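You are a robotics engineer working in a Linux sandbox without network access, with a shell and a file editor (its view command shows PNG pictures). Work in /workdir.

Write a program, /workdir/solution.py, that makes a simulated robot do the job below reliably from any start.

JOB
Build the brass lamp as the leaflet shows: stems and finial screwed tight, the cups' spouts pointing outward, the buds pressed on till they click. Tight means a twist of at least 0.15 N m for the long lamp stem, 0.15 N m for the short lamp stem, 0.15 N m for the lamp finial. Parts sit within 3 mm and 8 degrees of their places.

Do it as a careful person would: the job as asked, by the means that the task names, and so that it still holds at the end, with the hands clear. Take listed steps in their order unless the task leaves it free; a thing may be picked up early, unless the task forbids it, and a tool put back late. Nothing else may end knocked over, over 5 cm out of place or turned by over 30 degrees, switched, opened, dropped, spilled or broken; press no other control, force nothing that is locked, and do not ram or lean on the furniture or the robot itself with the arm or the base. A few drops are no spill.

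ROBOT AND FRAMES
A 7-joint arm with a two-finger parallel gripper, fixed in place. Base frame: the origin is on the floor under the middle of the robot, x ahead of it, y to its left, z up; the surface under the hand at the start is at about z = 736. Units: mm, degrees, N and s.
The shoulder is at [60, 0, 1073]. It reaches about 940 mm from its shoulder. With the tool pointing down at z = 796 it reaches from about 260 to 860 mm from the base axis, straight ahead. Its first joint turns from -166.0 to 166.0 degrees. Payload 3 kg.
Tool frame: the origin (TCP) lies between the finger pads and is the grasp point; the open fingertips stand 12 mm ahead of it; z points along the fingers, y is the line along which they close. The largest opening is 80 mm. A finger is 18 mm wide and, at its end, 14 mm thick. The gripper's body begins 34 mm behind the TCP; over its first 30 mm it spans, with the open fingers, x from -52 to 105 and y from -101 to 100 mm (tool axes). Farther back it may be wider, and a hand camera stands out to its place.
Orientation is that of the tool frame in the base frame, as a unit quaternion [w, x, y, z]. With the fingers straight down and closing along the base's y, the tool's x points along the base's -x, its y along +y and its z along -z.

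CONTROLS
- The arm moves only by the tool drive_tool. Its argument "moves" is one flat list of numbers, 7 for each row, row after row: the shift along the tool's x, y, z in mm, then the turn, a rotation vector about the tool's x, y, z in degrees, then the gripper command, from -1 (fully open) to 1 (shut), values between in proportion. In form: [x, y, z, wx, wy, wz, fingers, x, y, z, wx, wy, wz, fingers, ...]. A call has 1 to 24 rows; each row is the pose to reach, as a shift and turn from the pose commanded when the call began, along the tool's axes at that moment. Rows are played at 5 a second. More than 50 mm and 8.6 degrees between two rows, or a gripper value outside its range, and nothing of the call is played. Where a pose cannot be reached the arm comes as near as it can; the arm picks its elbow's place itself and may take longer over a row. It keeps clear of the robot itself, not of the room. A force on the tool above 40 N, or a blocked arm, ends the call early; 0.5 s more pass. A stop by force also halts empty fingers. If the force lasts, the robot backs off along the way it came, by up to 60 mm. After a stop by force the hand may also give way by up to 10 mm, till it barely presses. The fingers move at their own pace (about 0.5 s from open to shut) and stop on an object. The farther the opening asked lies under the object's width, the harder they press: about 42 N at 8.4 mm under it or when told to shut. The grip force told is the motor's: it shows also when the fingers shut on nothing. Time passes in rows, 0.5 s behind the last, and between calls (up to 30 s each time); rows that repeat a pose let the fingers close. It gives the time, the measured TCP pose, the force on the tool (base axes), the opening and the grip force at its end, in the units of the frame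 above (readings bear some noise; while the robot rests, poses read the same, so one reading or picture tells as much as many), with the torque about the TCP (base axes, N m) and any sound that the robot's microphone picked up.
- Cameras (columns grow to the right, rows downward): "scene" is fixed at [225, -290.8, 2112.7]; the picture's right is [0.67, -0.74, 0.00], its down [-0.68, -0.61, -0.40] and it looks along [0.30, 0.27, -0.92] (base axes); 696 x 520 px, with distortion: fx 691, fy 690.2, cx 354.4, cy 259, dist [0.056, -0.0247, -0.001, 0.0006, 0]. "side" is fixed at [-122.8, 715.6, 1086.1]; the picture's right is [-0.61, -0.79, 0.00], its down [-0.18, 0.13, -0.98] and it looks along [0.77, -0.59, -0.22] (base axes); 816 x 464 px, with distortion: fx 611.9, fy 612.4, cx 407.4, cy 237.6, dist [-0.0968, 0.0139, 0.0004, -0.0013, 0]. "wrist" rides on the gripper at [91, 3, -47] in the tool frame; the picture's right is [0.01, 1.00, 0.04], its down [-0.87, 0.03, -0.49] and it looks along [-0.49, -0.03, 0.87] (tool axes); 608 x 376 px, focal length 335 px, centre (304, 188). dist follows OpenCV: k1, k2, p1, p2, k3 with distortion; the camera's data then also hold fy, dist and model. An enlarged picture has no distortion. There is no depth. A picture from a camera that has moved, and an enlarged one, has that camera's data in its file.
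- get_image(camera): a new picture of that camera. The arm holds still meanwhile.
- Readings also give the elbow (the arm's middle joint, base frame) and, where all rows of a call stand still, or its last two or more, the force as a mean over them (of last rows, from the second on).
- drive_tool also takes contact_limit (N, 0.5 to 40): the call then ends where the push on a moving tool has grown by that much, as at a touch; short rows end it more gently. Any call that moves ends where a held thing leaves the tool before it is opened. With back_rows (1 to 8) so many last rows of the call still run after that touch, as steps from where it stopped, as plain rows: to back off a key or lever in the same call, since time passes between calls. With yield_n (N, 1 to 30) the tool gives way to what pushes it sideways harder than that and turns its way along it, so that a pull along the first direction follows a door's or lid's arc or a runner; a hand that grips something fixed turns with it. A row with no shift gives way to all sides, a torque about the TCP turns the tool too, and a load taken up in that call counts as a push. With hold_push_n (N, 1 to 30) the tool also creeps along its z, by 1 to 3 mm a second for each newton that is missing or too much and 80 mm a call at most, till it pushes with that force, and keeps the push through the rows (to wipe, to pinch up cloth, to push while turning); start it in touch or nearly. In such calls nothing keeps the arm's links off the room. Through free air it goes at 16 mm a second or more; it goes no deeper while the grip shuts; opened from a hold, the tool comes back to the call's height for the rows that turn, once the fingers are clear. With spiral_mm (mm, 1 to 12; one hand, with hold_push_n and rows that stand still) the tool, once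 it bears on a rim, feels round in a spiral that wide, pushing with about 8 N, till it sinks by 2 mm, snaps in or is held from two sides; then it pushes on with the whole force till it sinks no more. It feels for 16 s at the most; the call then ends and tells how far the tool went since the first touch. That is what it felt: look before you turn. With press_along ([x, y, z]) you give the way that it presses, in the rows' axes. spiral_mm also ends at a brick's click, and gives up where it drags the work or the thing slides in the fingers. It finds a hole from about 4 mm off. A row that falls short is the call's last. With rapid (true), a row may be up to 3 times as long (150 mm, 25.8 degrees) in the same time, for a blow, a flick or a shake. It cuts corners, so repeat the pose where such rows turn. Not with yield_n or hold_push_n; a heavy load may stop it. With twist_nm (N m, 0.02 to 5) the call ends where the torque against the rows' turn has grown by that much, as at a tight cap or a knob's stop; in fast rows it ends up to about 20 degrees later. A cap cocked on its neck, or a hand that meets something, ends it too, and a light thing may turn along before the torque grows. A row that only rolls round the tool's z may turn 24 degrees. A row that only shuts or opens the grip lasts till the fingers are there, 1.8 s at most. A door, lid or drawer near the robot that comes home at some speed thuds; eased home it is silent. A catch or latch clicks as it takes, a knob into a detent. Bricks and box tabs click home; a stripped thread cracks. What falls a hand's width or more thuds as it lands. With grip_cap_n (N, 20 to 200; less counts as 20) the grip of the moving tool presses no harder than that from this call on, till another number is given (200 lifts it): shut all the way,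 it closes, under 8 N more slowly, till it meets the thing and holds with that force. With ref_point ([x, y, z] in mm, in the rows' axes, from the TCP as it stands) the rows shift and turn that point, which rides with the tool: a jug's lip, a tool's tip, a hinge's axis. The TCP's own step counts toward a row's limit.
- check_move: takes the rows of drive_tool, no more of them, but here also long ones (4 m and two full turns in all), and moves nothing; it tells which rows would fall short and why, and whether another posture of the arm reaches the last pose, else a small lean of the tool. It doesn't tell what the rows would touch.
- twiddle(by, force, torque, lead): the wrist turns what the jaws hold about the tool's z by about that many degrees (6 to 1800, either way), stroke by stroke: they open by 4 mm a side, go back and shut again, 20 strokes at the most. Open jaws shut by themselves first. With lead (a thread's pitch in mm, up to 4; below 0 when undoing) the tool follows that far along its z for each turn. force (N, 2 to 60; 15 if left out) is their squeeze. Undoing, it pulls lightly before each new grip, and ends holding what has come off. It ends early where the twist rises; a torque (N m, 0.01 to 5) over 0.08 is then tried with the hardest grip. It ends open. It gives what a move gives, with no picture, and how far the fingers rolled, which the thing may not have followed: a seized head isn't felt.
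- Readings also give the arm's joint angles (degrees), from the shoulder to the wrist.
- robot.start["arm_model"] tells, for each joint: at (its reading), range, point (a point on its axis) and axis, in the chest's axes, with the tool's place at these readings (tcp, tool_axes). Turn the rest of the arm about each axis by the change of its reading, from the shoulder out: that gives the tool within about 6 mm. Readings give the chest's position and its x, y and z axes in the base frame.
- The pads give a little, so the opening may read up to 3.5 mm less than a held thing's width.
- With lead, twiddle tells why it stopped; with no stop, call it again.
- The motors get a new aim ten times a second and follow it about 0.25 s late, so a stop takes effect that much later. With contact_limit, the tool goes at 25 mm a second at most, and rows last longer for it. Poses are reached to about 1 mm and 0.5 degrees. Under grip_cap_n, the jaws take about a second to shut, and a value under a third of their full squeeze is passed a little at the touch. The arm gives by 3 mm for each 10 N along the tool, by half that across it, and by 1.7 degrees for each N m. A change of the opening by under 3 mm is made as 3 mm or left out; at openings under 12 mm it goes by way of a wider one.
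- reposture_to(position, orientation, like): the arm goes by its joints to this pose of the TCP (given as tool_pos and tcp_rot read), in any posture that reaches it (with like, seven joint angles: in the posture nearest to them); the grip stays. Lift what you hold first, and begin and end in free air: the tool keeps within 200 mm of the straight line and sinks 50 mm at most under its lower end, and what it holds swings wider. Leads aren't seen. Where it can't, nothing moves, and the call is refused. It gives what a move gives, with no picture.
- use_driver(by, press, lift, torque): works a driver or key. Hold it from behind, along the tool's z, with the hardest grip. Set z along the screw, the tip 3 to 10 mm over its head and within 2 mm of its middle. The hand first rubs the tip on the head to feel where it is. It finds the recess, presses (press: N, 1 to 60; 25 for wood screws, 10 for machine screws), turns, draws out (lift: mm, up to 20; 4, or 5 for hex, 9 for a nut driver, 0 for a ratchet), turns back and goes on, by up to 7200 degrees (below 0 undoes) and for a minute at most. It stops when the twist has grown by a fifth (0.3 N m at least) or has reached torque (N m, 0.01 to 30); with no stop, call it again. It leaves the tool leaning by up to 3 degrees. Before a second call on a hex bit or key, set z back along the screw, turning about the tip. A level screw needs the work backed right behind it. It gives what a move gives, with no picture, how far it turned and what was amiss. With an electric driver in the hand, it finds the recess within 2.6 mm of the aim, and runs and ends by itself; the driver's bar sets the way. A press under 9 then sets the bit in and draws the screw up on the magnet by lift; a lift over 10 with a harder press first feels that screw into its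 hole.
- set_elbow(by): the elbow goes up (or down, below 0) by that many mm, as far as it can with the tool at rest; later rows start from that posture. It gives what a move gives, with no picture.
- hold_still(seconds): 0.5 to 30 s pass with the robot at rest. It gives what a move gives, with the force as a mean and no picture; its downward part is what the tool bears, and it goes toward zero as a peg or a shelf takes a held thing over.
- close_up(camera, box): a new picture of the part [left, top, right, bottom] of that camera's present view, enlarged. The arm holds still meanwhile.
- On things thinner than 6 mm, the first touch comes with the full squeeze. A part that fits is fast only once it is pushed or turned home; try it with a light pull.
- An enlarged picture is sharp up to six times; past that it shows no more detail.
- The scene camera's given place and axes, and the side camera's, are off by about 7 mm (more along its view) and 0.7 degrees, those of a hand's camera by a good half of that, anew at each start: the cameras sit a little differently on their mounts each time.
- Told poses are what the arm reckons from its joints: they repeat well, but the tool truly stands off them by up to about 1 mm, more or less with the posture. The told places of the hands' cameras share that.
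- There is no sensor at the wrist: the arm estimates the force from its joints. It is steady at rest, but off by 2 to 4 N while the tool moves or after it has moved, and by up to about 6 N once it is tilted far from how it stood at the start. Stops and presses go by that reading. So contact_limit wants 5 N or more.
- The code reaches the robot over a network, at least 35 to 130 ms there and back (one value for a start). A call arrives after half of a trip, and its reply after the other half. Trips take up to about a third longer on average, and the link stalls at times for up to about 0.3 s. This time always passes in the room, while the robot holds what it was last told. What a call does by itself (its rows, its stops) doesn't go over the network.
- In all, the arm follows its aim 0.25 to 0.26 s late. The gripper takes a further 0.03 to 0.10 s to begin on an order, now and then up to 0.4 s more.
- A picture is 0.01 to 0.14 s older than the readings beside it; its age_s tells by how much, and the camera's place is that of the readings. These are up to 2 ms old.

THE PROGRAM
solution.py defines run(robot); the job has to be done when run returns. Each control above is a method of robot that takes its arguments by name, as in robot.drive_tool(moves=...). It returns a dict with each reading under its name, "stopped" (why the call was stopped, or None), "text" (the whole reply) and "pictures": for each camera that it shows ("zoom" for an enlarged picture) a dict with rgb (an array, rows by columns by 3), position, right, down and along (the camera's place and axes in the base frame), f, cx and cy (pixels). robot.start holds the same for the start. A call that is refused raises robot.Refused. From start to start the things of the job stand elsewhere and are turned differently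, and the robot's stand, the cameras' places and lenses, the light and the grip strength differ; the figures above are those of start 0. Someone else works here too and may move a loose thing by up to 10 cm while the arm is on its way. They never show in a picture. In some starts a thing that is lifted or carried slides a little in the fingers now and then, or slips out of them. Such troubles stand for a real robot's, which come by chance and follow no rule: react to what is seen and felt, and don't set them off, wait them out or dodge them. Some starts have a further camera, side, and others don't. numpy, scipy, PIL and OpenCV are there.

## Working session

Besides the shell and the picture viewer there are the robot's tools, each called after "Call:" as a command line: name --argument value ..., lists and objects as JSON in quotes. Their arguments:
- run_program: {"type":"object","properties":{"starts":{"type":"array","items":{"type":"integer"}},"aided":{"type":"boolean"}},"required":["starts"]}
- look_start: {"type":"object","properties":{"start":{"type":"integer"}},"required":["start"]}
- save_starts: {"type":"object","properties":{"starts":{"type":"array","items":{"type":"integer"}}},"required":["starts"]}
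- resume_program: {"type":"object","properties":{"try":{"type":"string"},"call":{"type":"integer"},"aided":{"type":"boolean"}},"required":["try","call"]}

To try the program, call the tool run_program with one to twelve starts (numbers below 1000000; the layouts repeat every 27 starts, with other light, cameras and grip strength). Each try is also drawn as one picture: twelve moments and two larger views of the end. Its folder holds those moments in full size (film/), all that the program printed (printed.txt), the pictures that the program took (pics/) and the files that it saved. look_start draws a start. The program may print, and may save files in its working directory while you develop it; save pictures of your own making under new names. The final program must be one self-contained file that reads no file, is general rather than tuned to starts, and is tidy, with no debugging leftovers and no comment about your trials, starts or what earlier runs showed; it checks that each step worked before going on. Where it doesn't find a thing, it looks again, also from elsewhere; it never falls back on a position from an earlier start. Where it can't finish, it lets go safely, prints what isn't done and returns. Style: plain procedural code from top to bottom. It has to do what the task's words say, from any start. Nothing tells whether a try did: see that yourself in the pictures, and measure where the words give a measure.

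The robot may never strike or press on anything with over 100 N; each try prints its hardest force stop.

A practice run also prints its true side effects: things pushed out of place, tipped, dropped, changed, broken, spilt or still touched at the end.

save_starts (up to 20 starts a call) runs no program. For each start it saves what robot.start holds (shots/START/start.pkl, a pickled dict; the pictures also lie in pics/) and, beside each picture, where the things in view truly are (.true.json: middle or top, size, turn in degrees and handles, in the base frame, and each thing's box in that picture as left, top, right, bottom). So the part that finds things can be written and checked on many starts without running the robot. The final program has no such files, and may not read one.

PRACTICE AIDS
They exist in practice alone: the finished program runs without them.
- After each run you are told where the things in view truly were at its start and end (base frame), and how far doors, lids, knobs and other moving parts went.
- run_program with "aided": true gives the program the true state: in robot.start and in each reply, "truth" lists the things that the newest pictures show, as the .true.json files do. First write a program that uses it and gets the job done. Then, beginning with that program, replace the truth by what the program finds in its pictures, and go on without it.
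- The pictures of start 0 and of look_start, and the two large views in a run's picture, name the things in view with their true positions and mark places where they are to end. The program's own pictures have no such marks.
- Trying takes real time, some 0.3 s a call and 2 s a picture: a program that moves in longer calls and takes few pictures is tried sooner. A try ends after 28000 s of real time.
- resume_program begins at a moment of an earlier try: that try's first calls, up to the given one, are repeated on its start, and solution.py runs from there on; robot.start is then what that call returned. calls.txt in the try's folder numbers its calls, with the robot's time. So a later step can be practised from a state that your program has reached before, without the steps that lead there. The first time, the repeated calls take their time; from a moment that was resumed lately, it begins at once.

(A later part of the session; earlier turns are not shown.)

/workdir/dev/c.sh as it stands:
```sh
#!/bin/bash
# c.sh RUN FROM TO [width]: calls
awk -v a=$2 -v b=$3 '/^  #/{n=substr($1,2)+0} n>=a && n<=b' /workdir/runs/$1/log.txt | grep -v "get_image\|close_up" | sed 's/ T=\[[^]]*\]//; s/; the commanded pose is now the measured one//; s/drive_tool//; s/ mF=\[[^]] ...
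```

```bash
cd /workdir && cat src/e_plan.py
```

```text
# ---------------------------------------------------------------- planning

# On an upright part: the height of the fingertips, and the part's width between the pads.
UPRIGHT_GRIPS = {"dish": (7, 22), "long stem": (50, 25.7), "branch": (10, 24.2), "short stem": (29.5, 23.9),
                 "cup": (3, 39.9), "bud": (5.5, 14.8), "bowl": (8.5, 22), "finial": (15, 26.6)}
# On a lying part: places along its axis, the best first, each with the width there.
LYING_GRIPS = {"long stem": ((29, 29.6), (57.6, 25.7)), "short stem": ((27, 23.6), (43, 23.9)),
               "finial": ((26.4, 26.6),), "bud": ((11.5, 14.8),)}
# How crooked a part may be let go of and still rock upright.
CROOKED = {"long stem": 13, "short stem": 16, "finial": 18, "bud": 21, "cup": 100, "dish": 30, "branch": 30, "bowl": 30}
BACK = 110
STANCES = np.array([hand_down(0, lean) for lean in range(-37, 55)])


def grip_pose(origin, frame, yaw, lean):
    """The tool pose with the pads over a frame's origin and the fingertips' lowest edge level with it."""
    a = np.radians(lean)
    anchor = np.array([-9 * np.sin(2 * a), 0, 12])
    R = frame @ hand_down(yaw, lean)
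    return origin + frame[:, 2] * (9 - abs(anchor[0])) * abs(np.sin(a)) - R @ anchor, R


def upright_grasps(part):
    """Grasps from above. `regrasps` tells how often the part has to be set down before it can be mounted."""
    kind, grasps = part["kind"], []
    height, width = UPRIGHT_GRIPS[kind]
    frame = part["R"] if kind == "cup" else part["R"] @ turn("z", -heading(part["R"][:, 0]))
    for yaw, lean, higher in product(range(0, 360, 12), (0, 20, -20, 30, -30, 44), (0, 3, 6.5)):
        if (higher and kind in ("dish", "bowl")) or (kind == "branch" and not 0 <= lean <= 30):
            continue
        if kind == "cup" and abs(wrap(yaw, 180)) > 36:
            continue
        p, R = grip_pose(part["p"] + (height + higher) * frame[:, 2], frame, yaw, lean)
        ready = 0 <= lean <= 30 * (kind in FLAT) and tilt_of(frame) < 6 and (higher < 6 or kind == "cup")
        if ready and kind == "cup":
            ready = len(S["built"]) < STEPS.index("cup") or bool(mountings(moved(part, -R.T @ p, R.T)))
        if kind != "bud" or higher < 6:
            grasps.append({"p": p, "R": R, "width": width, "regrasps": int(not ready),
                           "cost": abs(lean) / 2 + 6 * higher + (kind == "cup") * abs(wrap(yaw, 180)) / 2})
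    return grasps


def standing_lean(held):
    """The hand's lean at which a held part's axis points up."""
    return np.degrees(np.arctan2(held["R"][0, 2], -held["R"][2, 2]))


def standing_stances(held):
    """The hand's turns that best stand a held part on the bare table, each with how crooked that leaves it."""
    ups = STANCES[:, 2]
    crooked = np.degrees(np.arccos(np.clip(ups @ held["R"][:, 2], -1, 1)))
    lowest = np.minimum((HAND @ ups.T).min(0) - 6.5, (np.vstack(finger_blocks(20)) @ ups.T).min(0) - 1.2)
    allowed = (crooked < CROOKED[held["kind"]]) & (lowest > (points_of(held) @ ups.T).min(0))
    return [(STANCES[k], crooked[k]) for k in np.argsort(crooked) if allowed[k]][:3:2]


def lying_stances(held):
    """The hand's turns that lay a held part down: level, or else as it was taken."""
    R = held["taken"][1]
    return [tipping(R @ held["R"], 90) @ R, R] if 6 < abs(tilt_of(R @ held["R"]) - 90) < 50 else [R]


def turning_grasps(cup):
    """Grasps across a cup that leans, stands on edge or lies upside down, for a turn of the hand to right it."""
    centre, grasps = cup["p"] + 10.6 * cup["R"][:, 2], []
    for yaw, lean, depth in product(range(0, 360, 12), (0, 20, -20, 32, -32, -28, 43, 48), (11, 8, 5, 2.5, 1.5, 0.5)):
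        p, R = grip_pose(centre - depth * UP, np.eye(3), yaw, lean)
        spoutward, _, askew = np.abs(R[:, 1] @ cup["R"])
        if spoutward < 0.7 and askew < min(0.5, depth / 20):
            stands = standing_stances(moved(cup, -R.T @ p, R.T))
            grasps.append({"p": p, "R": R, "width": 41, "regrasps": 1 if stands else 2,
                           "cost": (2 * stands[0][1] if stands else 200) + 100 * askew + 100 / depth})
    return grasps


@cache
def slanting_pinch(kind, yaw):
    """Where pads that are turned by `yaw` from square meet a lying part most nearly face to face.

    Gives that point with x along the part, the room that the part needs there, and how far off the pads' middles it bears.
    """
    side = np.vstack([np.linspace(piece[:-40:40], piece[40::40], 12).reshape(-1, 3) for piece in SHAPES[kind]])
    edge = np.vstack([side, side * [-1, 1, 1]])[:, [2, 0, 1]] @ turn("z", yaw)
    balance = LYING_GRIPS[kind][0][0] * np.cos(np.radians(yaw))
    pinches = []
    for shift in range(-12, 13):
        x, y = np.abs(edge[:, 0] - balance - shift), edge[:, 1]
        touching = [np.argmax(np.where(x < 11, sign * y - 0.15 * x, -np.inf)) for sign in (1, -1)]
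        middle = y[touching].mean()
        pinches.append((x[touching].max() + abs(shift) / 5, shift, middle, 2 * np.abs(y[x < 18] - middle).max()))
    flaw, shift, middle, width = min(pinches)
    return turn("z", yaw) @ [balance + shift, middle, 0], np.ceil(width), flaw


def lying_grasps(part):
    """Grasps of a lying part. With the fingers leaning toward its base, one turn of the hand stands it up."""
    kind, axis, grasps = part["kind"], part["R"][:, 2], []
    level = turn("ZY", [heading(axis) + 180, 90 - tilt_of(part["R"])])
    stances = [(0, lean) for lean in (48, 43, 30, 15, 0, -15, -28)]
    stances += [(180, lean) for lean in (-32, -28, -15, 0, 15, 30, 44)]
    for rank, (along, width) in enumerate(LYING_GRIPS[kind]):
        depths = (5.5, 4, 2.5) if kind == "bud" else (9, 6, 3.5, 2)
        for (yaw, lean), roll, depth in product(stances, (0, 10, -10, 18, -18), depths):
            frame = level @ turn("x", roll)
            p, R = grip_pose(part["p"] + along * axis - depth * frame[:, 2], frame, yaw, lean)
            stands = standing_stances(moved(part, -R.T @ p, R.T)) if depth > 3 else []
            grasps.append({"p": p, "R": R, "width": width, "regrasps": 1 if stands else 2,
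                           "cost": (stands[0][1] if stands else abs(lean) / 2) + abs(roll) + 100 / depth + 40 * rank})
    for yaw, lean, roll in product(range(10, 360, 10), (0, 20, -20, 32, 44), (0, 12, -12)):
        point, width, flaw = slanting_pinch(kind, yaw)
        if width < 66 and flaw < 8:
            frame = turn("ZX", [heading(axis) + yaw, roll])
            p, R = grip_pose(part["p"] - level @ point - 5.5 * frame[:, 2], frame, 0, lean)
            grasps.append({"p": p, "R": R, "width": width, "regrasps": 2,
                           "cost": 50 + abs(lean) / 2 + 2 * abs(roll) + abs(wrap(yaw, 180)) / 4 + 5 * flaw})
    return grasps


def grasps_of(part):
    tilt = tilt_of(part["R"])
    if part["kind"] == "cup" and tilt > 6:
        return turning_grasps(part) + upright_grasps(part)
    return lying_grasps(part) if tilt > 50 and part["kind"] in LYING_GRIPS else upright_grasps(part)


def way_out(p, R):
    """Where the tool waits before it takes a part at a pose, and where it carries it to first."""
    return p + 15 * UP - BACK * R[..., 2]


def rated(options):
    """Those of the tool poses where hand and arm have room, the cheapest first, each with its jaws' opening."""
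    fitting = []
    for width in {option["width"] for option in options}:
        left = [option for option in options if option["width"] == width]
        for spare, gap, cost in ((12, 6, 0), (12, 3, 10), (7, 3, 20), (7, 1.5, 45)):
            if left:
                P, R = (np.array([option[key] for option in left]) for key in ("p", "R"))
                fits = hand_fits(P, R, skin(finger_blocks(width + spare, width), 4), gap, beneath=True)
                fitting += [dict(option, jaws=width + spare, cost=option["cost"] + cost)
                            for option in compress(left, fits)]
                left = list(compress(left, ~fits))
    if not fitting:
        return []
    P, R = (np.array([option[key] for option in fitting]) for key in ("p", "R"))
    q, fits = arm_fits(P, R)
    fits &= arm_fits(way_out(P, R), R)[1]
    for share in (0.2, 0.4, 0.6, 0.8, 1):
        fits &= hand_fits(P + share * (way_out(P, R) - P), R, skin(finger_blocks(30), 10), 3, beneath=share < 1)
    costs = np.maximum(np.abs(q[:, 6] + 45) - 100, 0) / 3 + np.abs(q[:, 4]) / 8 + np.maximum(20 - q[:, 5], 0)
    costs += angle_between(R, S["R"]) / 15
    for failed in S["failed"]:
        costs += 70 * ((np.linalg.norm(P - failed["p"], axis=1) < 15) & (angle_between(R, failed["R"]) < 30))
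    fitting = [dict(option, cost=option["cost"] + cost) for option, cost in zip(fitting, costs)]
    return sorted(compress(fitting, fits), key=lambda option: option["cost"])


def best_grasp(part, most_regrasps=2, like=None):
    """The best grasp that the present map allows, or None. One that is turned like a former plan is preferred."""
    grasps = grasps_of(part)
    for grasp in grasps:
        grasp["cost"] += 100 * grasp["regrasps"] - 40 * bool(like and angle_between(like["R"], grasp["R"]) < 8)
    found = []
    for regrasps in range(most_regrasps + 1):
        if not found or found[0]["cost"] > 100 * regrasps:
            found += rated([grasp for grasp in grasps if grasp["regrasps"] == regrasps])[:1]
    return min(found, key=lambda grasp: grasp["cost"], default=None)


def plan_grasp(part, finished=False, like=None):
    draw_map(part, finished)
    return best_grasp(part, like=like)


def free_spots(radius):
    """Level places on or near the mats with room for a part of this radius, the best first."""
    spots = np.array([table_point(azimuth, reach) for reach in range(370, 720, 15)
                      for azimuth in bearing(S["lamp"]["p"]) + np.arange(-70, 70, 1.5)])
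    room = at_cells(distance_to(S["map"][0][0] > S["floor"]), spots) - radius
    level = at_cells(distance_to(cv2.morphologyEx(S["floor"], cv2.MORPH_GRADIENT, disc(1))), spots)
    off_lamp, off_mats = apart(spots, S["lamp"]["p"]), at_cells(S["off mats"], spots)
    costs = (np.abs(reach_of(spots) - 520) / 5 + apart(spots, S["p"]) / 20
             - np.minimum(room, 100) - np.minimum(level, 50) - np.minimum(off_lamp, 240) / 2)
    allowed = (room > 20) & (level > min(radius + 8, 50)) & (off_lamp > 200) & (off_mats < np.where(off_lamp < 330, 130, 50))
    for failed in S["failed"]:
        costs += 100 * (apart(spots, failed["p"]) < 80) * ("spot" in failed)
    spots[:, 2] += at_cells(S["floor"], spots)
    return thinned(spots[allowed][np.argsort(costs[allowed])], 50)[:14]


def plan_set_down():
    """A tool pose that leaves the held part, upright if possible, where it can be taken again to better effect.

    With no room anywhere, the part goes back to where it was.
    """
    held = S["held"]
    draw_map(finished=True)
    stances = [(R, 0, 0, 4 * min(crooked, 20 + crooked / 10)) for R, crooked in standing_stances(held)]
    stances += [(R, drop, 1, 300 + 20 * drop + 200 * rank)
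                for rank, R in enumerate(lying_stances(held)) for drop in (0, 3, 8)]
    options = []
    for stance, drop, regrasps, cost in stances:
        part = moved(held, np.zeros(3), stance)
        base = np.append((middle_of(part) if regrasps else part["p"])[:2], points_of(part)[:, 2].min() - drop)
        for rank, spot in enumerate(free_spots(apart(points_of(part), base).max())):
            for spin in turn("z", np.arange(0, 360, 20)[:, None]):
                options.append({"p": spot - spin @ base, "R": spin @ stance, "width": S["opening"] + 2, "spot": spot,
                                "regrasps": regrasps, "cost": cost + 3 * rank})
    p, R = held["taken"]
    part = moved(held, p, R)
    best = {"p": p, "R": R, "spot": np.append(middle_of(part)[:2], points_of(part)[:, 2].min()),
            "jaws": S["opening"] + 9, "cost": np.inf}
    for option in rated(options)[:60]:
        if best["cost"] > option["cost"] + 100 * option["regrasps"] + 75:
            grasp = best_grasp(as_left(option), option["regrasps"])
            option["cost"] += grasp["cost"] if grasp else 1000
            best = min(best, option, key=lambda option: option["cost"])
    return best


def as_left(option):
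    """The held part as it will rest once it is set down."""
    part = moved(S["held"], option["p"], option["R"])
    tilt = tilt_of(part["R"])
    if tilt < CROOKED[part["kind"]] + 5 or part["kind"] in FLAT:
        return dict(part, p=np.append(part["p"][:2], option["spot"][2]), R=tipping(part["R"], 0) @ part["R"])
    middle = middle_of(part)
    part["R"] = tipping(part["R"], min(LYING[part["kind"]], key=lambda rest: abs(rest - tilt))) @ part["R"]
    part["p"] += middle - middle_of(part)
    part["p"][2] += option["spot"][2] - points_of(part)[:, 2].min()
    return part


def free_places(kind):
    """Where a part of this kind may still go, in the lamp's frame.

    The bowl's corners lie between the arms, once the finial has dragged it along.
    """
    seat = SEATS[kind][0] * UP
    if kind not in ("cup", "bud"):
        return [{"kind": kind, "p": seat, "R": turn("z", (36 + BOWL_DRAG) * (kind == "bowl"))}]
    places = [{"kind": kind, "p": seat + PIN_CIRCLE * toward(72 * k), "R": turn("z", 72 * k)} for k in range(5)]
    return [place for place in places if not any(np.allclose(place["p"], part["p"]) for part in S["built"])]


def mount_pose(place, held):
    """The tool pose that has a held part at its place on the lamp."""
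    target = on_lamp(place)
    R = hand_down(0, standing_lean(held) if held["kind"] in FLAT else 0)
    R = turn("z", heading(target["R"][:, 0]) - heading(R @ held["R"][:, 0])) @ R
    return target["p"] - R @ held["p"], R


def mountings(held):
    """The places, each turned as it may be, to which the arm can bring a held part, the easiest first.

    At the branch's arms the camera has to be on the outside, away from the stem.
    """
    kind, options = held["kind"], []
    for place, spin in product(free_places(kind), range(0, 360, PERIODS.get(kind, 12))):
        spun = dict(place, R=turn("z", spin) @ place["R"])
        p, R = mount_pose(spun, held)
        inward = abs(wrap(heading(R[:, 0]) - heading(on_lamp(place)["R"][:, 0]))) * (kind in ("cup", "bud"))
        if inward < 42:
            options.append((spun, p, R, inward))
    if not options:
        return []
    places, P, R, inward = zip(*options)
    q, reached = arm_fits(P, R)
    return [places[k] for k in np.argsort(np.abs(q[:, 6]) / 4 + np.maximum(80 - q[:, 3], 0) + inward) if reached[k]]


def choose_part():
    """The part to take next, and its grasp.

    While the lamp is still low, the parts that it would shut in come first.
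    If no part of the kind that is due can be taken, one of its neighbours has to make room.
    """
    kind = STEPS[len(S["built"])]
    if kind == "long stem":
        for part in sorted(S["parts"], key=lambda part: apart(middle_of(part), S["lamp"]["p"])):
            if part["kind"] != kind and "taken" not in part and apart(middle_of(part), S["lamp"]["p"]) < 260:
                now, later = plan_grasp(part), plan_grasp(part, finished=True)
                if now and (not later or later["cost"] > now["cost"] + 60):
                    return part, now
    due = [part for part in S["parts"] if part["kind"] == kind]
    if not due:
        raise RuntimeError(f"no {kind} is to be found")
    plans = [(part, grasp) for part in due if (grasp := plan_grasp(part))]
    if plans:
        return min(plans, key=lambda plan: plan[1]["cost"])
    for part in sorted(S["parts"], key=lambda part: apart(points_of(part), middle_of(due[0])).min()):
        if apart(points_of(part), middle_of(due[0])).min() < 100 and (grasp := plan_grasp(part)):
            return part, grasp
    for part in due:
        forget(part)
    raise RuntimeError(f"the hand can't get at the {kind}")
```

```bash
cd /workdir && R=024_start143; grep -B2 "MISHAP the fingers met" runs/$R/log.txt | grep -v "^--" | sed 's/ T=\[[^]]*\]//; s/drive_tool//; s/ mF=\[[^]]*\]//' | grep -v MISHAP | cut -c1-250; dev/c.sh $R 446 456 420
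```

```text
  #62  n=2 to=[-0.1,0.4,9.7,-0.0,0.1,0.0,0.2] -> t=87.8 p=[800.9,283.2,820.1] F=[-1.0,0.1,-0.8] op=33.9 gf=0.1 q=[21,67,0,47,0,65,-27]
  #63  contact_limit=7 n=10 to=[0.1,-0.2,49.8,0.0,-0.1,0.0,0.2] -> stopped=stopped in row 10: TOUCH the tool got t=90.7 p=[801.3,282.8,773.3] F=[0.9,-0.1,0.6] op=33.9 gf=0.1 q=[21,74,0,42,0,63,-27]
  #135  n=2 to=[-0.1,-0.5,10.2,0.0,-0.0,-6.9,0.4] -> t=192.8 p=[668.7,281.7,815.5] F=[-0.7,-0.7,0.0] op=24.6 gf=0.0 q=[11,41,14,98,-14,41,-128]
  #136  contact_limit=7 n=11 to=[-0.0,-0.0,50.1,-0.0,-0.0,-0.1,0.4] -> stopped=stopped in row 11: TOUCH the tool got t=195.9 p=[669.0,282.2,768.7] F=[0.0,-0.5,-0.2] op=24.6 gf=0.0 q=[12,47,13,96,-16,38,-128]
  #177  n=2 to=[-0.5,0.3,10.0,0.0,0.0,2.1,0.1] -> t=256.8 p=[670.1,284.0,816.1] F=[-0.7,-0.6,-0.5] op=35.1 gf=0.1 q=[26,41,-2,97,2,41,-19]
  #178  contact_limit=7 n=11 to=[-0.0,0.1,50.2,0.0,0.1,-0.1,0.1] -> stopped=stopped in row 11: TOUCH the tool got t=259.9 p=[670.5,284.6,768.5] F=[0.2,-0.1,0.2] op=35.1 gf=0.0 q=[26,46,-1,95,2,37,-19]
  #528  n=2 to=[-1.9,-1.1,10.4,0.0,0.0,0.5,-0.3] -> t=926.7 p=[660.6,-73.1,808.4] F=[-0.7,0.5,-1.3] op=52.3 gf=0.1 q=[-4,32,-2,114,3,32,-51] stops so far=1,the hardest at 40 N
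  #529  contact_limit=7 n=11 to=[-0.0,-0.1,50.1,0.0,0.1,-0.0,-0.3] -> stopped=stopped in row 11: TOUCH the tool got t=929.8 p=[660.7,-73.0,761.0] F=[0.4,0.4,1.2] op=52.3 gf=0.0 q=[-2,39,-3,112,5,28,-53] stops so far=1,the hardest at 40 N
  #617  n=2 to=[-0.7,-0.0,10.7,0.0,0.0,-0.7,-0.3] -> t=1059.0 p=[489.3,24.4,807.6] F=[-0.8,-0.2,-1.4] op=52.3 gf=0.1 q=[-4,13,6,149,-5,16,-31] stops so far=1,the hardest at 40 N
  #618  contact_limit=7 n=10 to=[-0.2,-0.1,49.9,0.0,0.0,-0.1,-0.3] -> stopped=stopped in row 10: TOUCH the tool got t=1061.9 p=[490.1,24.7,761.0] F=[-0.2,1.3,-0.5] op=52.3 gf=0.0 q=[-1,22,3,147,-8,9,-29] stops so far=1,the hardest at 40 N
  #669  n=2 to=[-1.8,-0.3,10.2,-0.1,-0.0,0.8,-0.3] -> t=1131.7 p=[661.4,-73.3,808.1] F=[0.6,-0.1,-0.5] op=51.9 gf=0.0 q=[2,33,-8,114,9,33,-19] stops so far=1,the hardest at 40 N
  #670  contact_limit=7 n=10 to=[0.0,-0.0,50.0,0.0,-0.0,0.0,-0.3] -> stopped=stopped in row 10: TOUCH the tool got t=1134.6 p=[660.7,-73.1,760.7] F=[-0.5,0.2,0.0] op=51.9 gf=0.4 q=[1,39,-7,112,10,28,-20] stops so far=1,the hardest at 40 N
  #713  n=2 to=[-0.8,-1.1,10.3,0.1,-0.0,0.4,-0.3] -> t=1199.5 p=[660.5,-72.7,807.6] F=[0.6,0.0,-1.2] op=51.9 gf=0.0 q=[-4,32,-2,114,2,32,-87] stops so far=1,the hardest at 40 N
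  #714  contact_limit=7 n=10 to=[0.2,0.0,49.8,-0.1,0.1,-0.0,-0.3] -> stopped=stopped in row 10: TOUCH the tool got t=1202.3 p=[660.8,-73.1,760.8] F=[-0.8,0.3,0.3] op=51.9 gf=0.0 q=[-5,38,-1,112,2,28,-87] stops so far=1,the hardest at 40 N
  #755  n=2 to=[0.1,-0.6,9.8,0.0,-0.0,-0.0,-0.3] -> t=1261.8 p=[490.0,23.8,807.8] F=[-0.3,0.8,-1.8] op=51.9 gf=0.0 q=[17,14,-11,149,9,16,-6] stops so far=1,the hardest at 40 N
  #756  contact_limit=7 n=10 to=[0.0,0.2,49.9,-0.1,0.0,-0.0,-0.3] -> stopped=stopped in row 10: TOUCH the tool got t=1264.7 p=[490.0,24.5,760.8] F=[0.6,-0.6,0.3] op=51.9 gf=0.0 q=[12,22,-6,147,13,9,-9] stops so far=1,the hardest at 40 N
  #797  n=2 to=[-0.5,1.1,9.7,0.0,0.0,-0.3,-0.3] -> t=1324.5 p=[489.2,24.6,808.3] F=[-0.5,0.3,-0.2] op=51.9 gf=0.1 q=[16,14,-11,149,9,16,-78] stops so far=1,the hardest at 40 N
  #798  contact_limit=7 n=11 to=[-0.0,-0.1,50.0,0.0,-0.0,-0.1,-0.3] -> stopped=stopped in row 11: TOUCH the tool got t=1327.7 p=[489.6,24.6,760.8] F=[0.4,0.0,-1.4] op=51.9 gf=0.1 q=[11,22,-5,147,13,9,-81] stops so far=1,the hardest at 40 N
  #839  n=2 to=[-1.3,-0.8,10.4,-0.0,-0.0,0.4,-0.3] -> t=1388.5 p=[660.5,-73.3,807.7] F=[-0.9,0.3,-0.8] op=51.9 gf=0.0 q=[2,33,-9,114,9,33,-55] stops so far=1,the hardest at 40 N
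  #840  contact_limit=7 n=10 to=[-0.2,-0.1,49.9,0.1,-0.0,-0.0,-0.3] -> stopped=stopped in row 10: TOUCH the tool got t=1391.3 p=[661.1,-73.0,760.7] F=[-0.1,-0.8,1.6] op=51.9 gf=0.4 q=[2,39,-8,112,11,29,-56] stops so far=1,the hardest at 40 N
  #881  n=2 to=[-0.3,-0.1,10.1,-0.1,0.0,0.3,-0.3] -> t=1452.2 p=[489.5,24.9,808.1] F=[-1.1,-1.0,-0.5] op=51.9 gf=0.1 q=[16,14,-10,149,9,16,-42] stops so far=1,the hardest at 40 N
  #882  contact_limit=7 n=11 to=[0.1,-0.1,50.0,-0.1,0.0,-0.1,-0.3] -> stopped=stopped in row 11: TOUCH the tool got t=1455.2 p=[489.7,24.2,760.9] F=[0.2,0.4,-0.8] op=51.9 gf=0.0 q=[11,22,-5,147,13,9,-45] stops so far=1,the hardest at 40 N
  #923  n=2 to=[-2.1,-0.3,10.6,0.0,0.1,0.9,-0.3] -> t=1515.7 p=[661.8,-73.6,807.2] F=[0.6,-0.4,-0.5] op=51.9 gf=0.1 q=[5,33,-12,114,12,33,-21] stops so far=1,the hardest at 40 N
  #924  contact_limit=7 n=10 to=[0.2,0.0,49.7,0.0,0.0,0.0,-0.3] -> stopped=stopped in row 10: TOUCH the tool got t=1518.6 p=[661.6,-73.3,760.7] F=[-1.0,0.0,0.4] op=51.9 gf=0.0 q=[4,39,-10,112,14,29,-22] stops so far=1,the hardest at 40 N
  #965  n=2 to=[-0.6,-1.1,10.4,-0.0,0.0,0.5,-0.3] -> t=1581.3 p=[660.6,-72.4,807.4] F=[1.4,0.5,-0.7] op=51.9 gf=0.1 q=[-1,33,-5,114,5,32,-89] stops so far=1,the hardest at 40 N
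  #966  contact_limit=7 n=10 to=[0.2,-0.0,49.7,0.0,0.1,0.0,-0.3] -> stopped=stopped in row 10: TOUCH the tool got t=1584.2 p=[660.7,-73.4,760.7] F=[-0.6,0.1,1.4] op=51.9 gf=0.0 q=[-2,39,-4,112,6,28,-89] stops so far=1,the hardest at 40 N
  #1007  n=2 to=[-0.2,-0.2,10.1,-0.1,0.1,0.2,-0.3] -> t=1643.5 p=[489.8,23.7,807.7] F=[0.9,-0.8,-0.9] op=51.9 gf=0.0 q=[20,14,-14,149,12,16,-8] stops so far=1,the hardest at 40 N
  #1008  contact_limit=7 n=10 to=[-0.0,0.2,49.9,-0.1,0.1,0.0,-0.3] -> stopped=stopped in row 10: TOUCH the tool got t=1646.4 p=[489.4,23.6,760.7] F=[0.3,-0.1,-0.6] op=51.9 gf=0.0 q=[15,23,-8,147,17,10,-13] stops so far=1,the hardest at 40 N
  #1049  n=2 to=[-0.4,0.8,9.8,-0.0,-0.0,-0.4,-0.3] -> t=1708.8 p=[489.0,24.6,808.6] F=[1.0,-0.2,-0.6] op=51.9 gf=0.0 q=[16,13,-11,149,9,16,-78] stops so far=1,the hardest at 40 N
  #1050  contact_limit=7 n=11 to=[-0.1,-0.1,50.2,-0.0,-0.1,-0.1,-0.3] -> stopped=stopped in row 11: TOUCH the tool got t=1711.8 p=[489.7,24.6,760.8] F=[0.6,-0.5,-1.1] op=51.9 gf=0.2 q=[12,22,-6,147,13,10,-81] stops so far=1,the hardest at 40 N
  #1115  n=2 to=[-2.4,0.1,10.8,-0.0,-0.0,-0.3,-0.3] -> t=1802.0 p=[592.9,63.0,807.8] F=[-0.1,-1.2,-0.9] op=52.3 gf=0.0 q=[10,24,-3,129,3,25,-35] stops so far=1,the hardest at 40 N
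  #1116  contact_limit=7 n=10 to=[-0.4,0.0,50.0,-0.0,0.0,-0.1,-0.3] -> stopped=stopped in row 10: TOUCH the tool got t=1805.0 p=[593.4,64.0,760.7] F=[0.0,0.2,-0.5] op=52.3 gf=0.3 q=[11,31,-3,127,5,20,-37] stops so far=1,the hardest at 40 N
  #447  n=2 to=[-0.1,-60.2,0.1,-0.1,0.1,-0.0,-0.5] -> t=719.6 p=[333.2,332.0,910.2] F=[-0.2,-0.5,-1.4] op=60.1 gf=0.0 q=[35,-3,15,150,1,33,-106]
  #449  n=3 to=[-0.1,0.0,64.9,0.1,-0.1,-0.1,-0.5] -> t=720.8 p=[332.5,331.5,844.9] F=[0.3,0.0,-0.1] op=60.1 gf=0.0 q=[34,7,14,150,-5,22,-101]
PICK short stem [336.77 329.57 743.49] tilt 0 score 0.86 {'p': array([336.77, 329.57, 784.99]), 'width': 23.9, 'regrasps': 0, 'cost': -32.867988899849564, 'jaws': 35.9} 1.347232088733108e-05
  #451  n=2 to=[4.5,0.2,10.2,0.0,-0.1,-0.0,0.1] -> t=722.1 p=[336.5,329.3,835.3] F=[0.8,-0.1,-0.7] op=36.3 gf=0.0 q=[34,9,14,150,-5,20,-101]
  #452  contact_limit=7 n=11 to=[0.1,-0.1,50.1,-0.0,0.1,-0.0,0.1] -> stopped=stopped in row 11: the force on the tool passed its limit at 40 N (the readings are from after the stop) t=725.1 p=[336.9,329.5,786.2] F=[-0.7,-1.6,-0.8] op=36.3 gf=0.0 q=[37,18,10,148,-12,13,-96] stops so far=1,the hardest at 40 N
  #453  n=2 to=[0.0,0.0,0.0,0.0,0.0,0.0,1.0] -> t=726.2 p=[336.9,329.7,786.4] F=[-0.3,-0.5,-0.6] op=23.8 gf=32.0 q=[37,18,10,148,-12,13,-96] stops so far=1,the hardest at 40 N
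  #454  n=7 to=[-0.7,-0.1,-123.8,-0.1,0.2,-0.1,1.0] -> t=728.2 p=[336.0,329.7,909.4] F=[1.2,0.5,-2.6] op=23.8 gf=32.2 q=[32,-3,18,150,2,33,-107] stops so far=1,the hardest at 40 N
  #455  n=20 to=[221.0,-179.7,-97.8,0.1,0.1,117.8,1.0] -> t=732.8 p=[611.6,403.9,1008.2] F=[-0.8,0.0,-2.4] op=23.8 gf=32.2 q=[33,26,2,90,-1,62,-1] stops so far=1,the hardest at 40 N
HOLD short stem [0.01 0.47 0.59] [ 0.  0. -0.] 0.81 -> 0.97 taken
HOLD short stem [-0.39  0.46  0.71] [ 0.    0.66 -1.61] 0.81 -> 0.98 
HOLD short stem [-0.39  0.46  0.71] [ 0.    0.66 -1.61] 0.81 -> 0.98 
```

```bash
cd /workdir && dev/c.sh 024_start139 715 728 330; dev/c.sh 024_start139 508 516 330
```

```text
  #716  n=2 to=[0.0,60.0,-0.0,0.0,-0.0,0.0,-0.5] -> t=1132.5 p=[776.1,160.9,882.8] F=[1.2,-1.6,0.4] op=60.2 gf=0.0 q=[2,46,14,78,-12,56,-143]
  #718  n=3 to=[-0.2,0.0,65.3,0.0,-0.0,0.1,-0.5] -> t=1133.8 p=[775.9,161.1,817.8] F=[1.2,0.9,1.2] op=60.2 gf=0.1 q=[4,52,11,78,-12,51,-143]
PICK cup [775.78 160.92 742.8 ] tilt 0 score 0.88 {'p': array([775.78, 160.92, 757.8 ]), 'width': 39.9, 'regrasps': 0, 'cost': -38.84323133106412, 'jaws': 51.9} 2.4148365298515273e-06
  #720  n=2 to=[0.1,-0.0,9.4,0.1,-0.0,1.1,-0.3] -> t=1135.1 p=[776.1,161.0,807.6] F=[1.8,-1.5,1.1] op=52.2 gf=0.0 q=[4,53,11,77,-12,50,-142]
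  #721  contact_limit=7 n=10 to=[-0.1,-0.0,49.9,0.1,-0.0,0.0,-0.3] -> t=1137.7 p=[775.5,161.0,757.8] F=[0.2,-0.8,0.6] op=52.2 gf=0.1 q=[4,58,10,75,-12,47,-141]
  #722  n=2 to=[0.0,0.0,0.0,0.0,0.0,0.0,1.0] -> t=1138.8 p=[775.6,161.1,758.0] F=[1.0,-1.1,2.8] op=37.0 gf=41.9 q=[4,58,11,75,-12,47,-141]
  #723  n=7 to=[0.1,0.2,-125.0,0.1,-0.0,0.0,1.0] -> stopped=stopped in row 6: the held thing left the tool t=1140.6 p=[775.3,160.6,857.2] F=[-0.1,0.6,-0.6] op=0.0 gf=27.7 q=[2,48,13,79,-11,54,-142]
MISHAP the cup left the fingers ['pick_up', 'play']
  #724  n=2 to=[0.0,0.0,0.0,0.0,0.0,0.0,0.8] -> t=1141.8 p=[775.4,160.7,857.4] F=[0.1,0.5,-0.2] op=6.0 gf=0.1 q=[2,48,13,79,-11,54,-142]
  #725  contact_limit=7 n=15 to=[0.0,-0.1,-70.2,0.0,0.0,0.0,0.8] -> t=1145.3 p=[775.3,160.9,927.9] F=[1.1,1.7,0.5] op=6.0 gf=0.0 q=[2,42,14,78,-10,60,-142]
  #726  n=22 to=[-497.2,-100.5,-146.4,6.1,-2.5,130.0,0.8] -> t=1150.3 p=[338.9,417.9,1075.4] F=[0.0,-0.8,0.1] op=6.0 gf=0.0 q=[36,-10,19,130,1,55,24]
  #728  n=10 to=[-38.5,-97.0,3.1,-3.5,-0.0,-39.8,0.8] -> t=1152.9 p=[421.6,354.2,1075.8] F=[1.7,0.2,-0.9] op=6.0 gf=0.1 q=[35,-9,8,129,4,55,-29]
  #509  n=3 to=[-5.3,-0.5,64.0,0.2,-0.1,0.0,-0.5] -> t=734.9 p=[293.3,784.3,832.0] F=[-0.7,0.3,1.9] op=59.8 gf=0.0 q=[69,63,10,58,-32,49,-110]
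PICK branch [309.48 792.42 750.81] tilt 0 score 0.88 {'p': array([310.7 , 792.96, 775.17]), 'width': 24.2, 'regrasps': 0, 'cost': -28.75737617173388, 'jaws': 36.2} 20.00000087156647
  #511  n=2 to=[-0.5,-0.8,10.0,-0.0,-0.1,-0.0,0.1] -> t=736.3 p=[295.2,786.2,822.0] F=[-0.8,0.0,1.4] op=35.8 gf=0.0 q=[70,65,10,56,-32,49,-111]
  #512  contact_limit=7 n=10 to=[-0.1,0.1,49.9,-0.0,-0.1,0.0,0.1] -> t=738.8 p=[311.0,792.6,774.9] F=[-0.1,-1.1,1.6] op=35.8 gf=0.0 q=[70,75,9,43,-32,50,-113]
  #513  n=2 to=[0.0,0.0,0.0,0.0,0.0,0.0,1.0] -> t=740.0 p=[311.0,792.5,774.7] F=[0.2,-1.0,1.6] op=23.5 gf=41.9 q=[70,75,9,43,-32,50,-113]
  #514  n=7 to=[5.3,-0.2,-124.2,-0.0,-0.1,0.0,1.0] -> stopped=stopped in row 5: the held thing left the tool t=741.4 p=[294.4,785.6,836.9] F=[1.0,0.3,0.1] op=0.0 gf=32.9 q=[69,63,11,57,-32,50,-111]
MISHAP the branch left the fingers ['pick_up', 'play']
  #515  n=2 to=[0.0,0.0,0.0,0.0,0.0,0.0,0.8] -> t=742.5 p=[294.5,785.8,837.2] F=[1.4,-0.1,0.7] op=6.0 gf=0.2 q=[69,63,11,57,-32,50,-111]
  #516  contact_limit=7 n=14 to=[3.6,-0.2,-69.6,0.0,0.0,0.0,0.8] -> t=745.9 p=[275.9,777.5,903.4] F=[1.2,0.4,0.1] op=6.0 gf=0.0 q=[69,54,12,64,-32,53,-110]
```

```bash
cd /workdir && cat src/c_see.py
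```

```text
# ---------------------------------------------------------------- seeing

def yellowness(rgb):
    """High on brass, about zero on the table and negative on the mats, in light and shade alike."""
    soft = cv2.GaussianBlur(np.asarray(rgb, np.float32), (0, 0), 0.7)
    return np.log((soft[..., 1] + 4) / (soft[..., 2] + 4))


def make_view(picture):
    """A picture of the hand camera with its place and a `level` that is positive on brass."""
    tone = yellowness(picture["rgb"])
    near = cv2.dilate((tone > 0.42).astype(np.uint8), disc(7))
    far = (1 - near).astype(np.float32)
    ground = cv2.blur(tone * far, (5, 5)) / np.maximum(cv2.blur(far, (5, 5)), 1e-3)
    ground = cv2.dilate(ground[tuple(distance_transform_edt(near, return_distances=False, return_indices=True))], disc(7))
    axes = np.column_stack([picture["right"], picture["down"], picture["along"]])
    view = {"rgb": np.asarray(picture["rgb"], np.uint8),
            "level": tone - np.where(near, ground + 0.25 * (0.85 - ground), 0.42).astype(np.float32),
            "told": (np.array(picture["position"], float), Rotation.from_matrix(axes).as_matrix()),
            "f": picture["f"], "centre": np.array([picture["cx"], picture["cy"]]) - 0.5,
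            "held": [in_hand()] if S["held"] else []}
    #D view["tool"] = (S["p"], S["R"])
    place_view(view)
    fingers = silhouette(view, finger_blocks(S["opening"]), S["p"], S["R"])
    view["hidden"] = view["fingers"] = cv2.dilate(fingers, disc(int(view["f"] / 70)))
    return view


def hide(views, parts):
    """Marks what these parts, the fingers and what they hold cover in the views."""
    for view in views:
        mask = np.zeros_like(view["fingers"])
        for part in parts + view["held"]:
            if shows(view, middle_of(part), -130):
                mask |= silhouette(view, SHAPES[part["kind"]], part["p"], part["R"])
        view["hidden"] = view["fingers"] | cv2.dilate(mask, disc(int(view["f"] / 140) + 1))


def shows(view, point, margin=0.0):
    """Whether a point lies inside a view by a margin in mm."""
    depth = (point - view["eye"]) @ view["axes"][:, 2]
    pixel = project(view, point)
    return depth > 20 and min(*pixel, *(view["level"].shape[::-1] - pixel)) * depth / view["f"] > margin


def place_view(view):
    """Applies the camera's calibration to the place that was told for a view."""
    position, axes = view["told"]
    view["eye"] = position + axes @ S["fix"][:3]
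    view["axes"] = axes @ Rotation.from_rotvec(S["fix"][3:]).as_matrix()


def project(view, points):
    d = (points - view["eye"]) @ view["axes"]
    return d[..., :2] / np.maximum(d[..., 2:], 1.0) * view["f"] + view["centre"]


def rays_of(view, pixels):
    flat = (np.asarray(pixels, float) - view["centre"]) / view["f"]
    return np.concatenate([flat, np.ones_like(flat[..., :1])], -1) @ view["axes"].T


def onto_plane(view, pixels, z):
    """Where the rays through some pixels meet the level plane at height z."""
    rays = rays_of(view, pixels)
    return view["eye"] + rays * (z - view["eye"][2]) / np.minimum(rays[..., 2:], -0.05)


def fill_hull(mask, pixels):
    order = cv2.convexHull(pixels.astype(np.float32), returnPoints=False)[:, 0]
    cv2.fillConvexPoly(mask, np.round(np.clip(pixels[order], -3e4, 3e4) * 16).astype(np.int32), 1, shift=4)
    return order


def silhouette(view, pieces, p, R):
    mask = np.zeros(view["level"].shape, np.uint8)
    for piece in pieces:
        fill_hull(mask, project(view, piece @ R.T + p))
    return mask


def outline(view, pieces, p, R):
    """Points of a shape that lie on its visible outline, their pixels and their outward normals."""
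    mask = np.zeros(view["level"].shape, np.uint8)
    spacing = np.clip(1.2 * view["f"] / np.linalg.norm(p - view["eye"]), 1.5, 5)
    points, normals = [], []
    for piece in pieces:
        world = piece @ R.T + p
        pixels = project(view, world)
        order = fill_hull(mask, pixels)
        order = np.append(order, order[0])
        sides = np.diff(pixels[order], axis=0)
        lengths = np.linalg.norm(sides, axis=1) + 1e-9
        ends = np.cumsum(lengths)
        along = np.arange(spacing / 2, min(ends[-1], 8000), spacing)
        k = np.searchsorted(ends, along)
        back = ((ends[k] - along) / lengths[k])[:, None]
        points.append(world[order[k]] * back + world[order[k + 1]] * (1 - back))
        normals.append(sides[k, ::-1] * [1, -1] / lengths[k, None])
    points, normals = np.vstack(points), np.vstack(normals)
    pixels = project(view, points)
    u, v = np.round(pixels + 2 * normals).astype(int).T
    keep = (u > 3) & (u < mask.shape[1] - 4) & (v > 3) & (v < mask.shape[0] - 4)
    keep[keep] = (mask | view["hidden"])[v[keep], u[keep]] == 0
    return points[keep], pixels[keep], normals[keep]


def outline_errors(view, pieces, p, R, reach):
    """How far (mm) the nearest edge of brass lies outside each outline point; infinite where there is none.

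    Also gives how each outline point moves with the shape's pose and with the camera's calibration.
    """
    points, pixels, normals = outline(view, pieces, p, R)
    if not len(points):
        return np.zeros(0), np.zeros((0, 12))
    d = (points - view["eye"]) @ view["axes"]
    scale = np.maximum(d[:, 2], 20) / view["f"]
    span = np.ceil(reach / scale.mean()) + 1
    steps = np.arange(-span, span + 1)
    probes = (pixels[:, None] + steps[:, None] * normals[:, None]).astype(np.float32)
    level = cv2.remap(view["level"], probes[..., 0], probes[..., 1], cv2.INTER_LINEAR, borderMode=cv2.BORDER_REPLICATE)
    edge = (level[:, :-1] > 0) & (level[:, 1:] <= 0)
    at = np.where(edge, steps[:-1] - 0.5 + level[:, :-1] / np.where(edge, level[:, :-1] - level[:, 1:], 1), np.inf)
    errors = at[np.arange(len(at)), np.abs(at).argmin(1)] * scale
    in_camera = np.column_stack([normals, -(normals * d[:, :2]).sum(1) / np.maximum(d[:, 2], 20)])
    in_base = in_camera @ view["axes"].T
    return errors, np.hstack([in_base, np.cross(points - p, in_base), -in_camera, -np.cross(d, in_camera)])


def fit(pieces, p, R, views, hold, reaches=(6, 4, 3, 2, 1.5, 1.5), calibrate=False):
    """Moves a shape until its outline lies on the brass's edges in all the views.

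    `hold` is a 6 x 6 stiffness that ties the shift and the turn to the pose given.
    With `calibrate` the camera's place on the hand is fitted as well.
    """
    p0, R0 = p, R
    size = 12 if calibrate else 6
    stiffness = np.diag([0] * 6 + [1e-3] * 3 + [100.0] * 3)[:size, :size]
    stiffness[:6, :6] = hold
    for reach in reaches:
        errors, slopes = map(np.concatenate, zip(*[outline_errors(v, pieces, p, R, reach) for v in views]))
        found = np.isfinite(errors)
        if found.sum() < 12:
            break
        errors, slopes = errors[found], slopes[found, :size]
        weighted = slopes.T / (1 + (4 * errors / reach) ** 2) * len(views) / len(errors)
        pull = np.concatenate([p0 - p, Rotation.from_matrix(R0 @ R.T).as_rotvec(), -S["fix"]])[:size]
        change = np.linalg.solve(weighted @ slopes + stiffness, weighted @ errors + stiffness @ pull)
        p, R = p + change[:3], Rotation.from_rotvec(change[3:6]).as_matrix() @ R
        if calibrate:
            S["fix"] = S["fix"] + change[6:]
            for view in views:
                place_view(view)
    return p, R


def agreement(part, views):
    """How well (0 to 1) the visible outline of a part lies on edges of brass."""
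    marks = []
    for view in views:
        blur = 0.6 + 0.7 * np.linalg.norm(part["p"] - view["eye"]) / view["f"]
        errors = outline_errors(view, SHAPES[part["kind"]], part["p"], part["R"], 3 * blur)[0]
        marks += list(np.exp(-0.5 * (errors / blur) ** 2))
    return sum(marks) / max(len(marks), 30)


FREE = np.diag([1e-5, 1e-5, 1e-3, 0.3, 0.3, 0.05])
UPRIGHT = np.diag([1e-5, 1e-5, 1e-5, 1e7, 1e7, 0.05])
RESTING = np.diag([1e-5, 1e-5, 0.05, 1e7, 1e7, 0.05])


def camera_at(p, R):
    """A view without a picture: what the hand camera would take in with the tool at this pose."""
    position, axes = S["mount"]
    view = {"told": (p + R @ position, R @ axes), "f": S["lens"][0], "centre": S["lens"][1]}
    place_view(view)
    return view


def learn_camera(picture):
    axes = np.column_stack([picture["right"], picture["down"], picture["along"]])
    S["mount"] = (S["R"].T @ (picture["position"] - S["p"]), S["R"].T @ Rotation.from_matrix(axes).as_matrix())
    S["lens"] = (picture["f"], np.array([picture["cx"], picture["cy"]]))
    S["frame"] = np.array(np.shape(picture["rgb"])[1::-1], float)
    S["fix"] = np.zeros(6)


def look(points=None, margin=8.0):
    """Takes a picture with the hand camera, enlarged round the given points."""
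    if points is not None:
        camera = camera_at(S["p"], S["R"])
        pixels = project(camera, points)
        pad = margin * camera["f"] / np.linalg.norm(points.mean(0) - camera["eye"])
        low, high = np.clip([pixels.min(0) - pad, pixels.max(0) + pad], 0, S["frame"])
        half = S["frame"] / 2 * max(((high - low) / S["frame"]).max(), 0.2)
        if half[0] < 0.48 * S["frame"][0]:
            middle = np.clip((low + high) / 2, half, S["frame"] - half)
            corners = [int(round(v)) for v in (*(middle - half), *(middle + half))]
            return make_view(S["robot"].close_up(camera="wrist", box=corners)["pictures"]["zoom"])
    return make_view(S["robot"].get_image(camera="wrist")["pictures"]["wrist"])


def aim(target, R, distance):
    """The tool position from which the camera, turned so, looks straight at a point."""
    position, axes = S["mount"]
    return target - R @ (position + distance * axes[:, 2])
```

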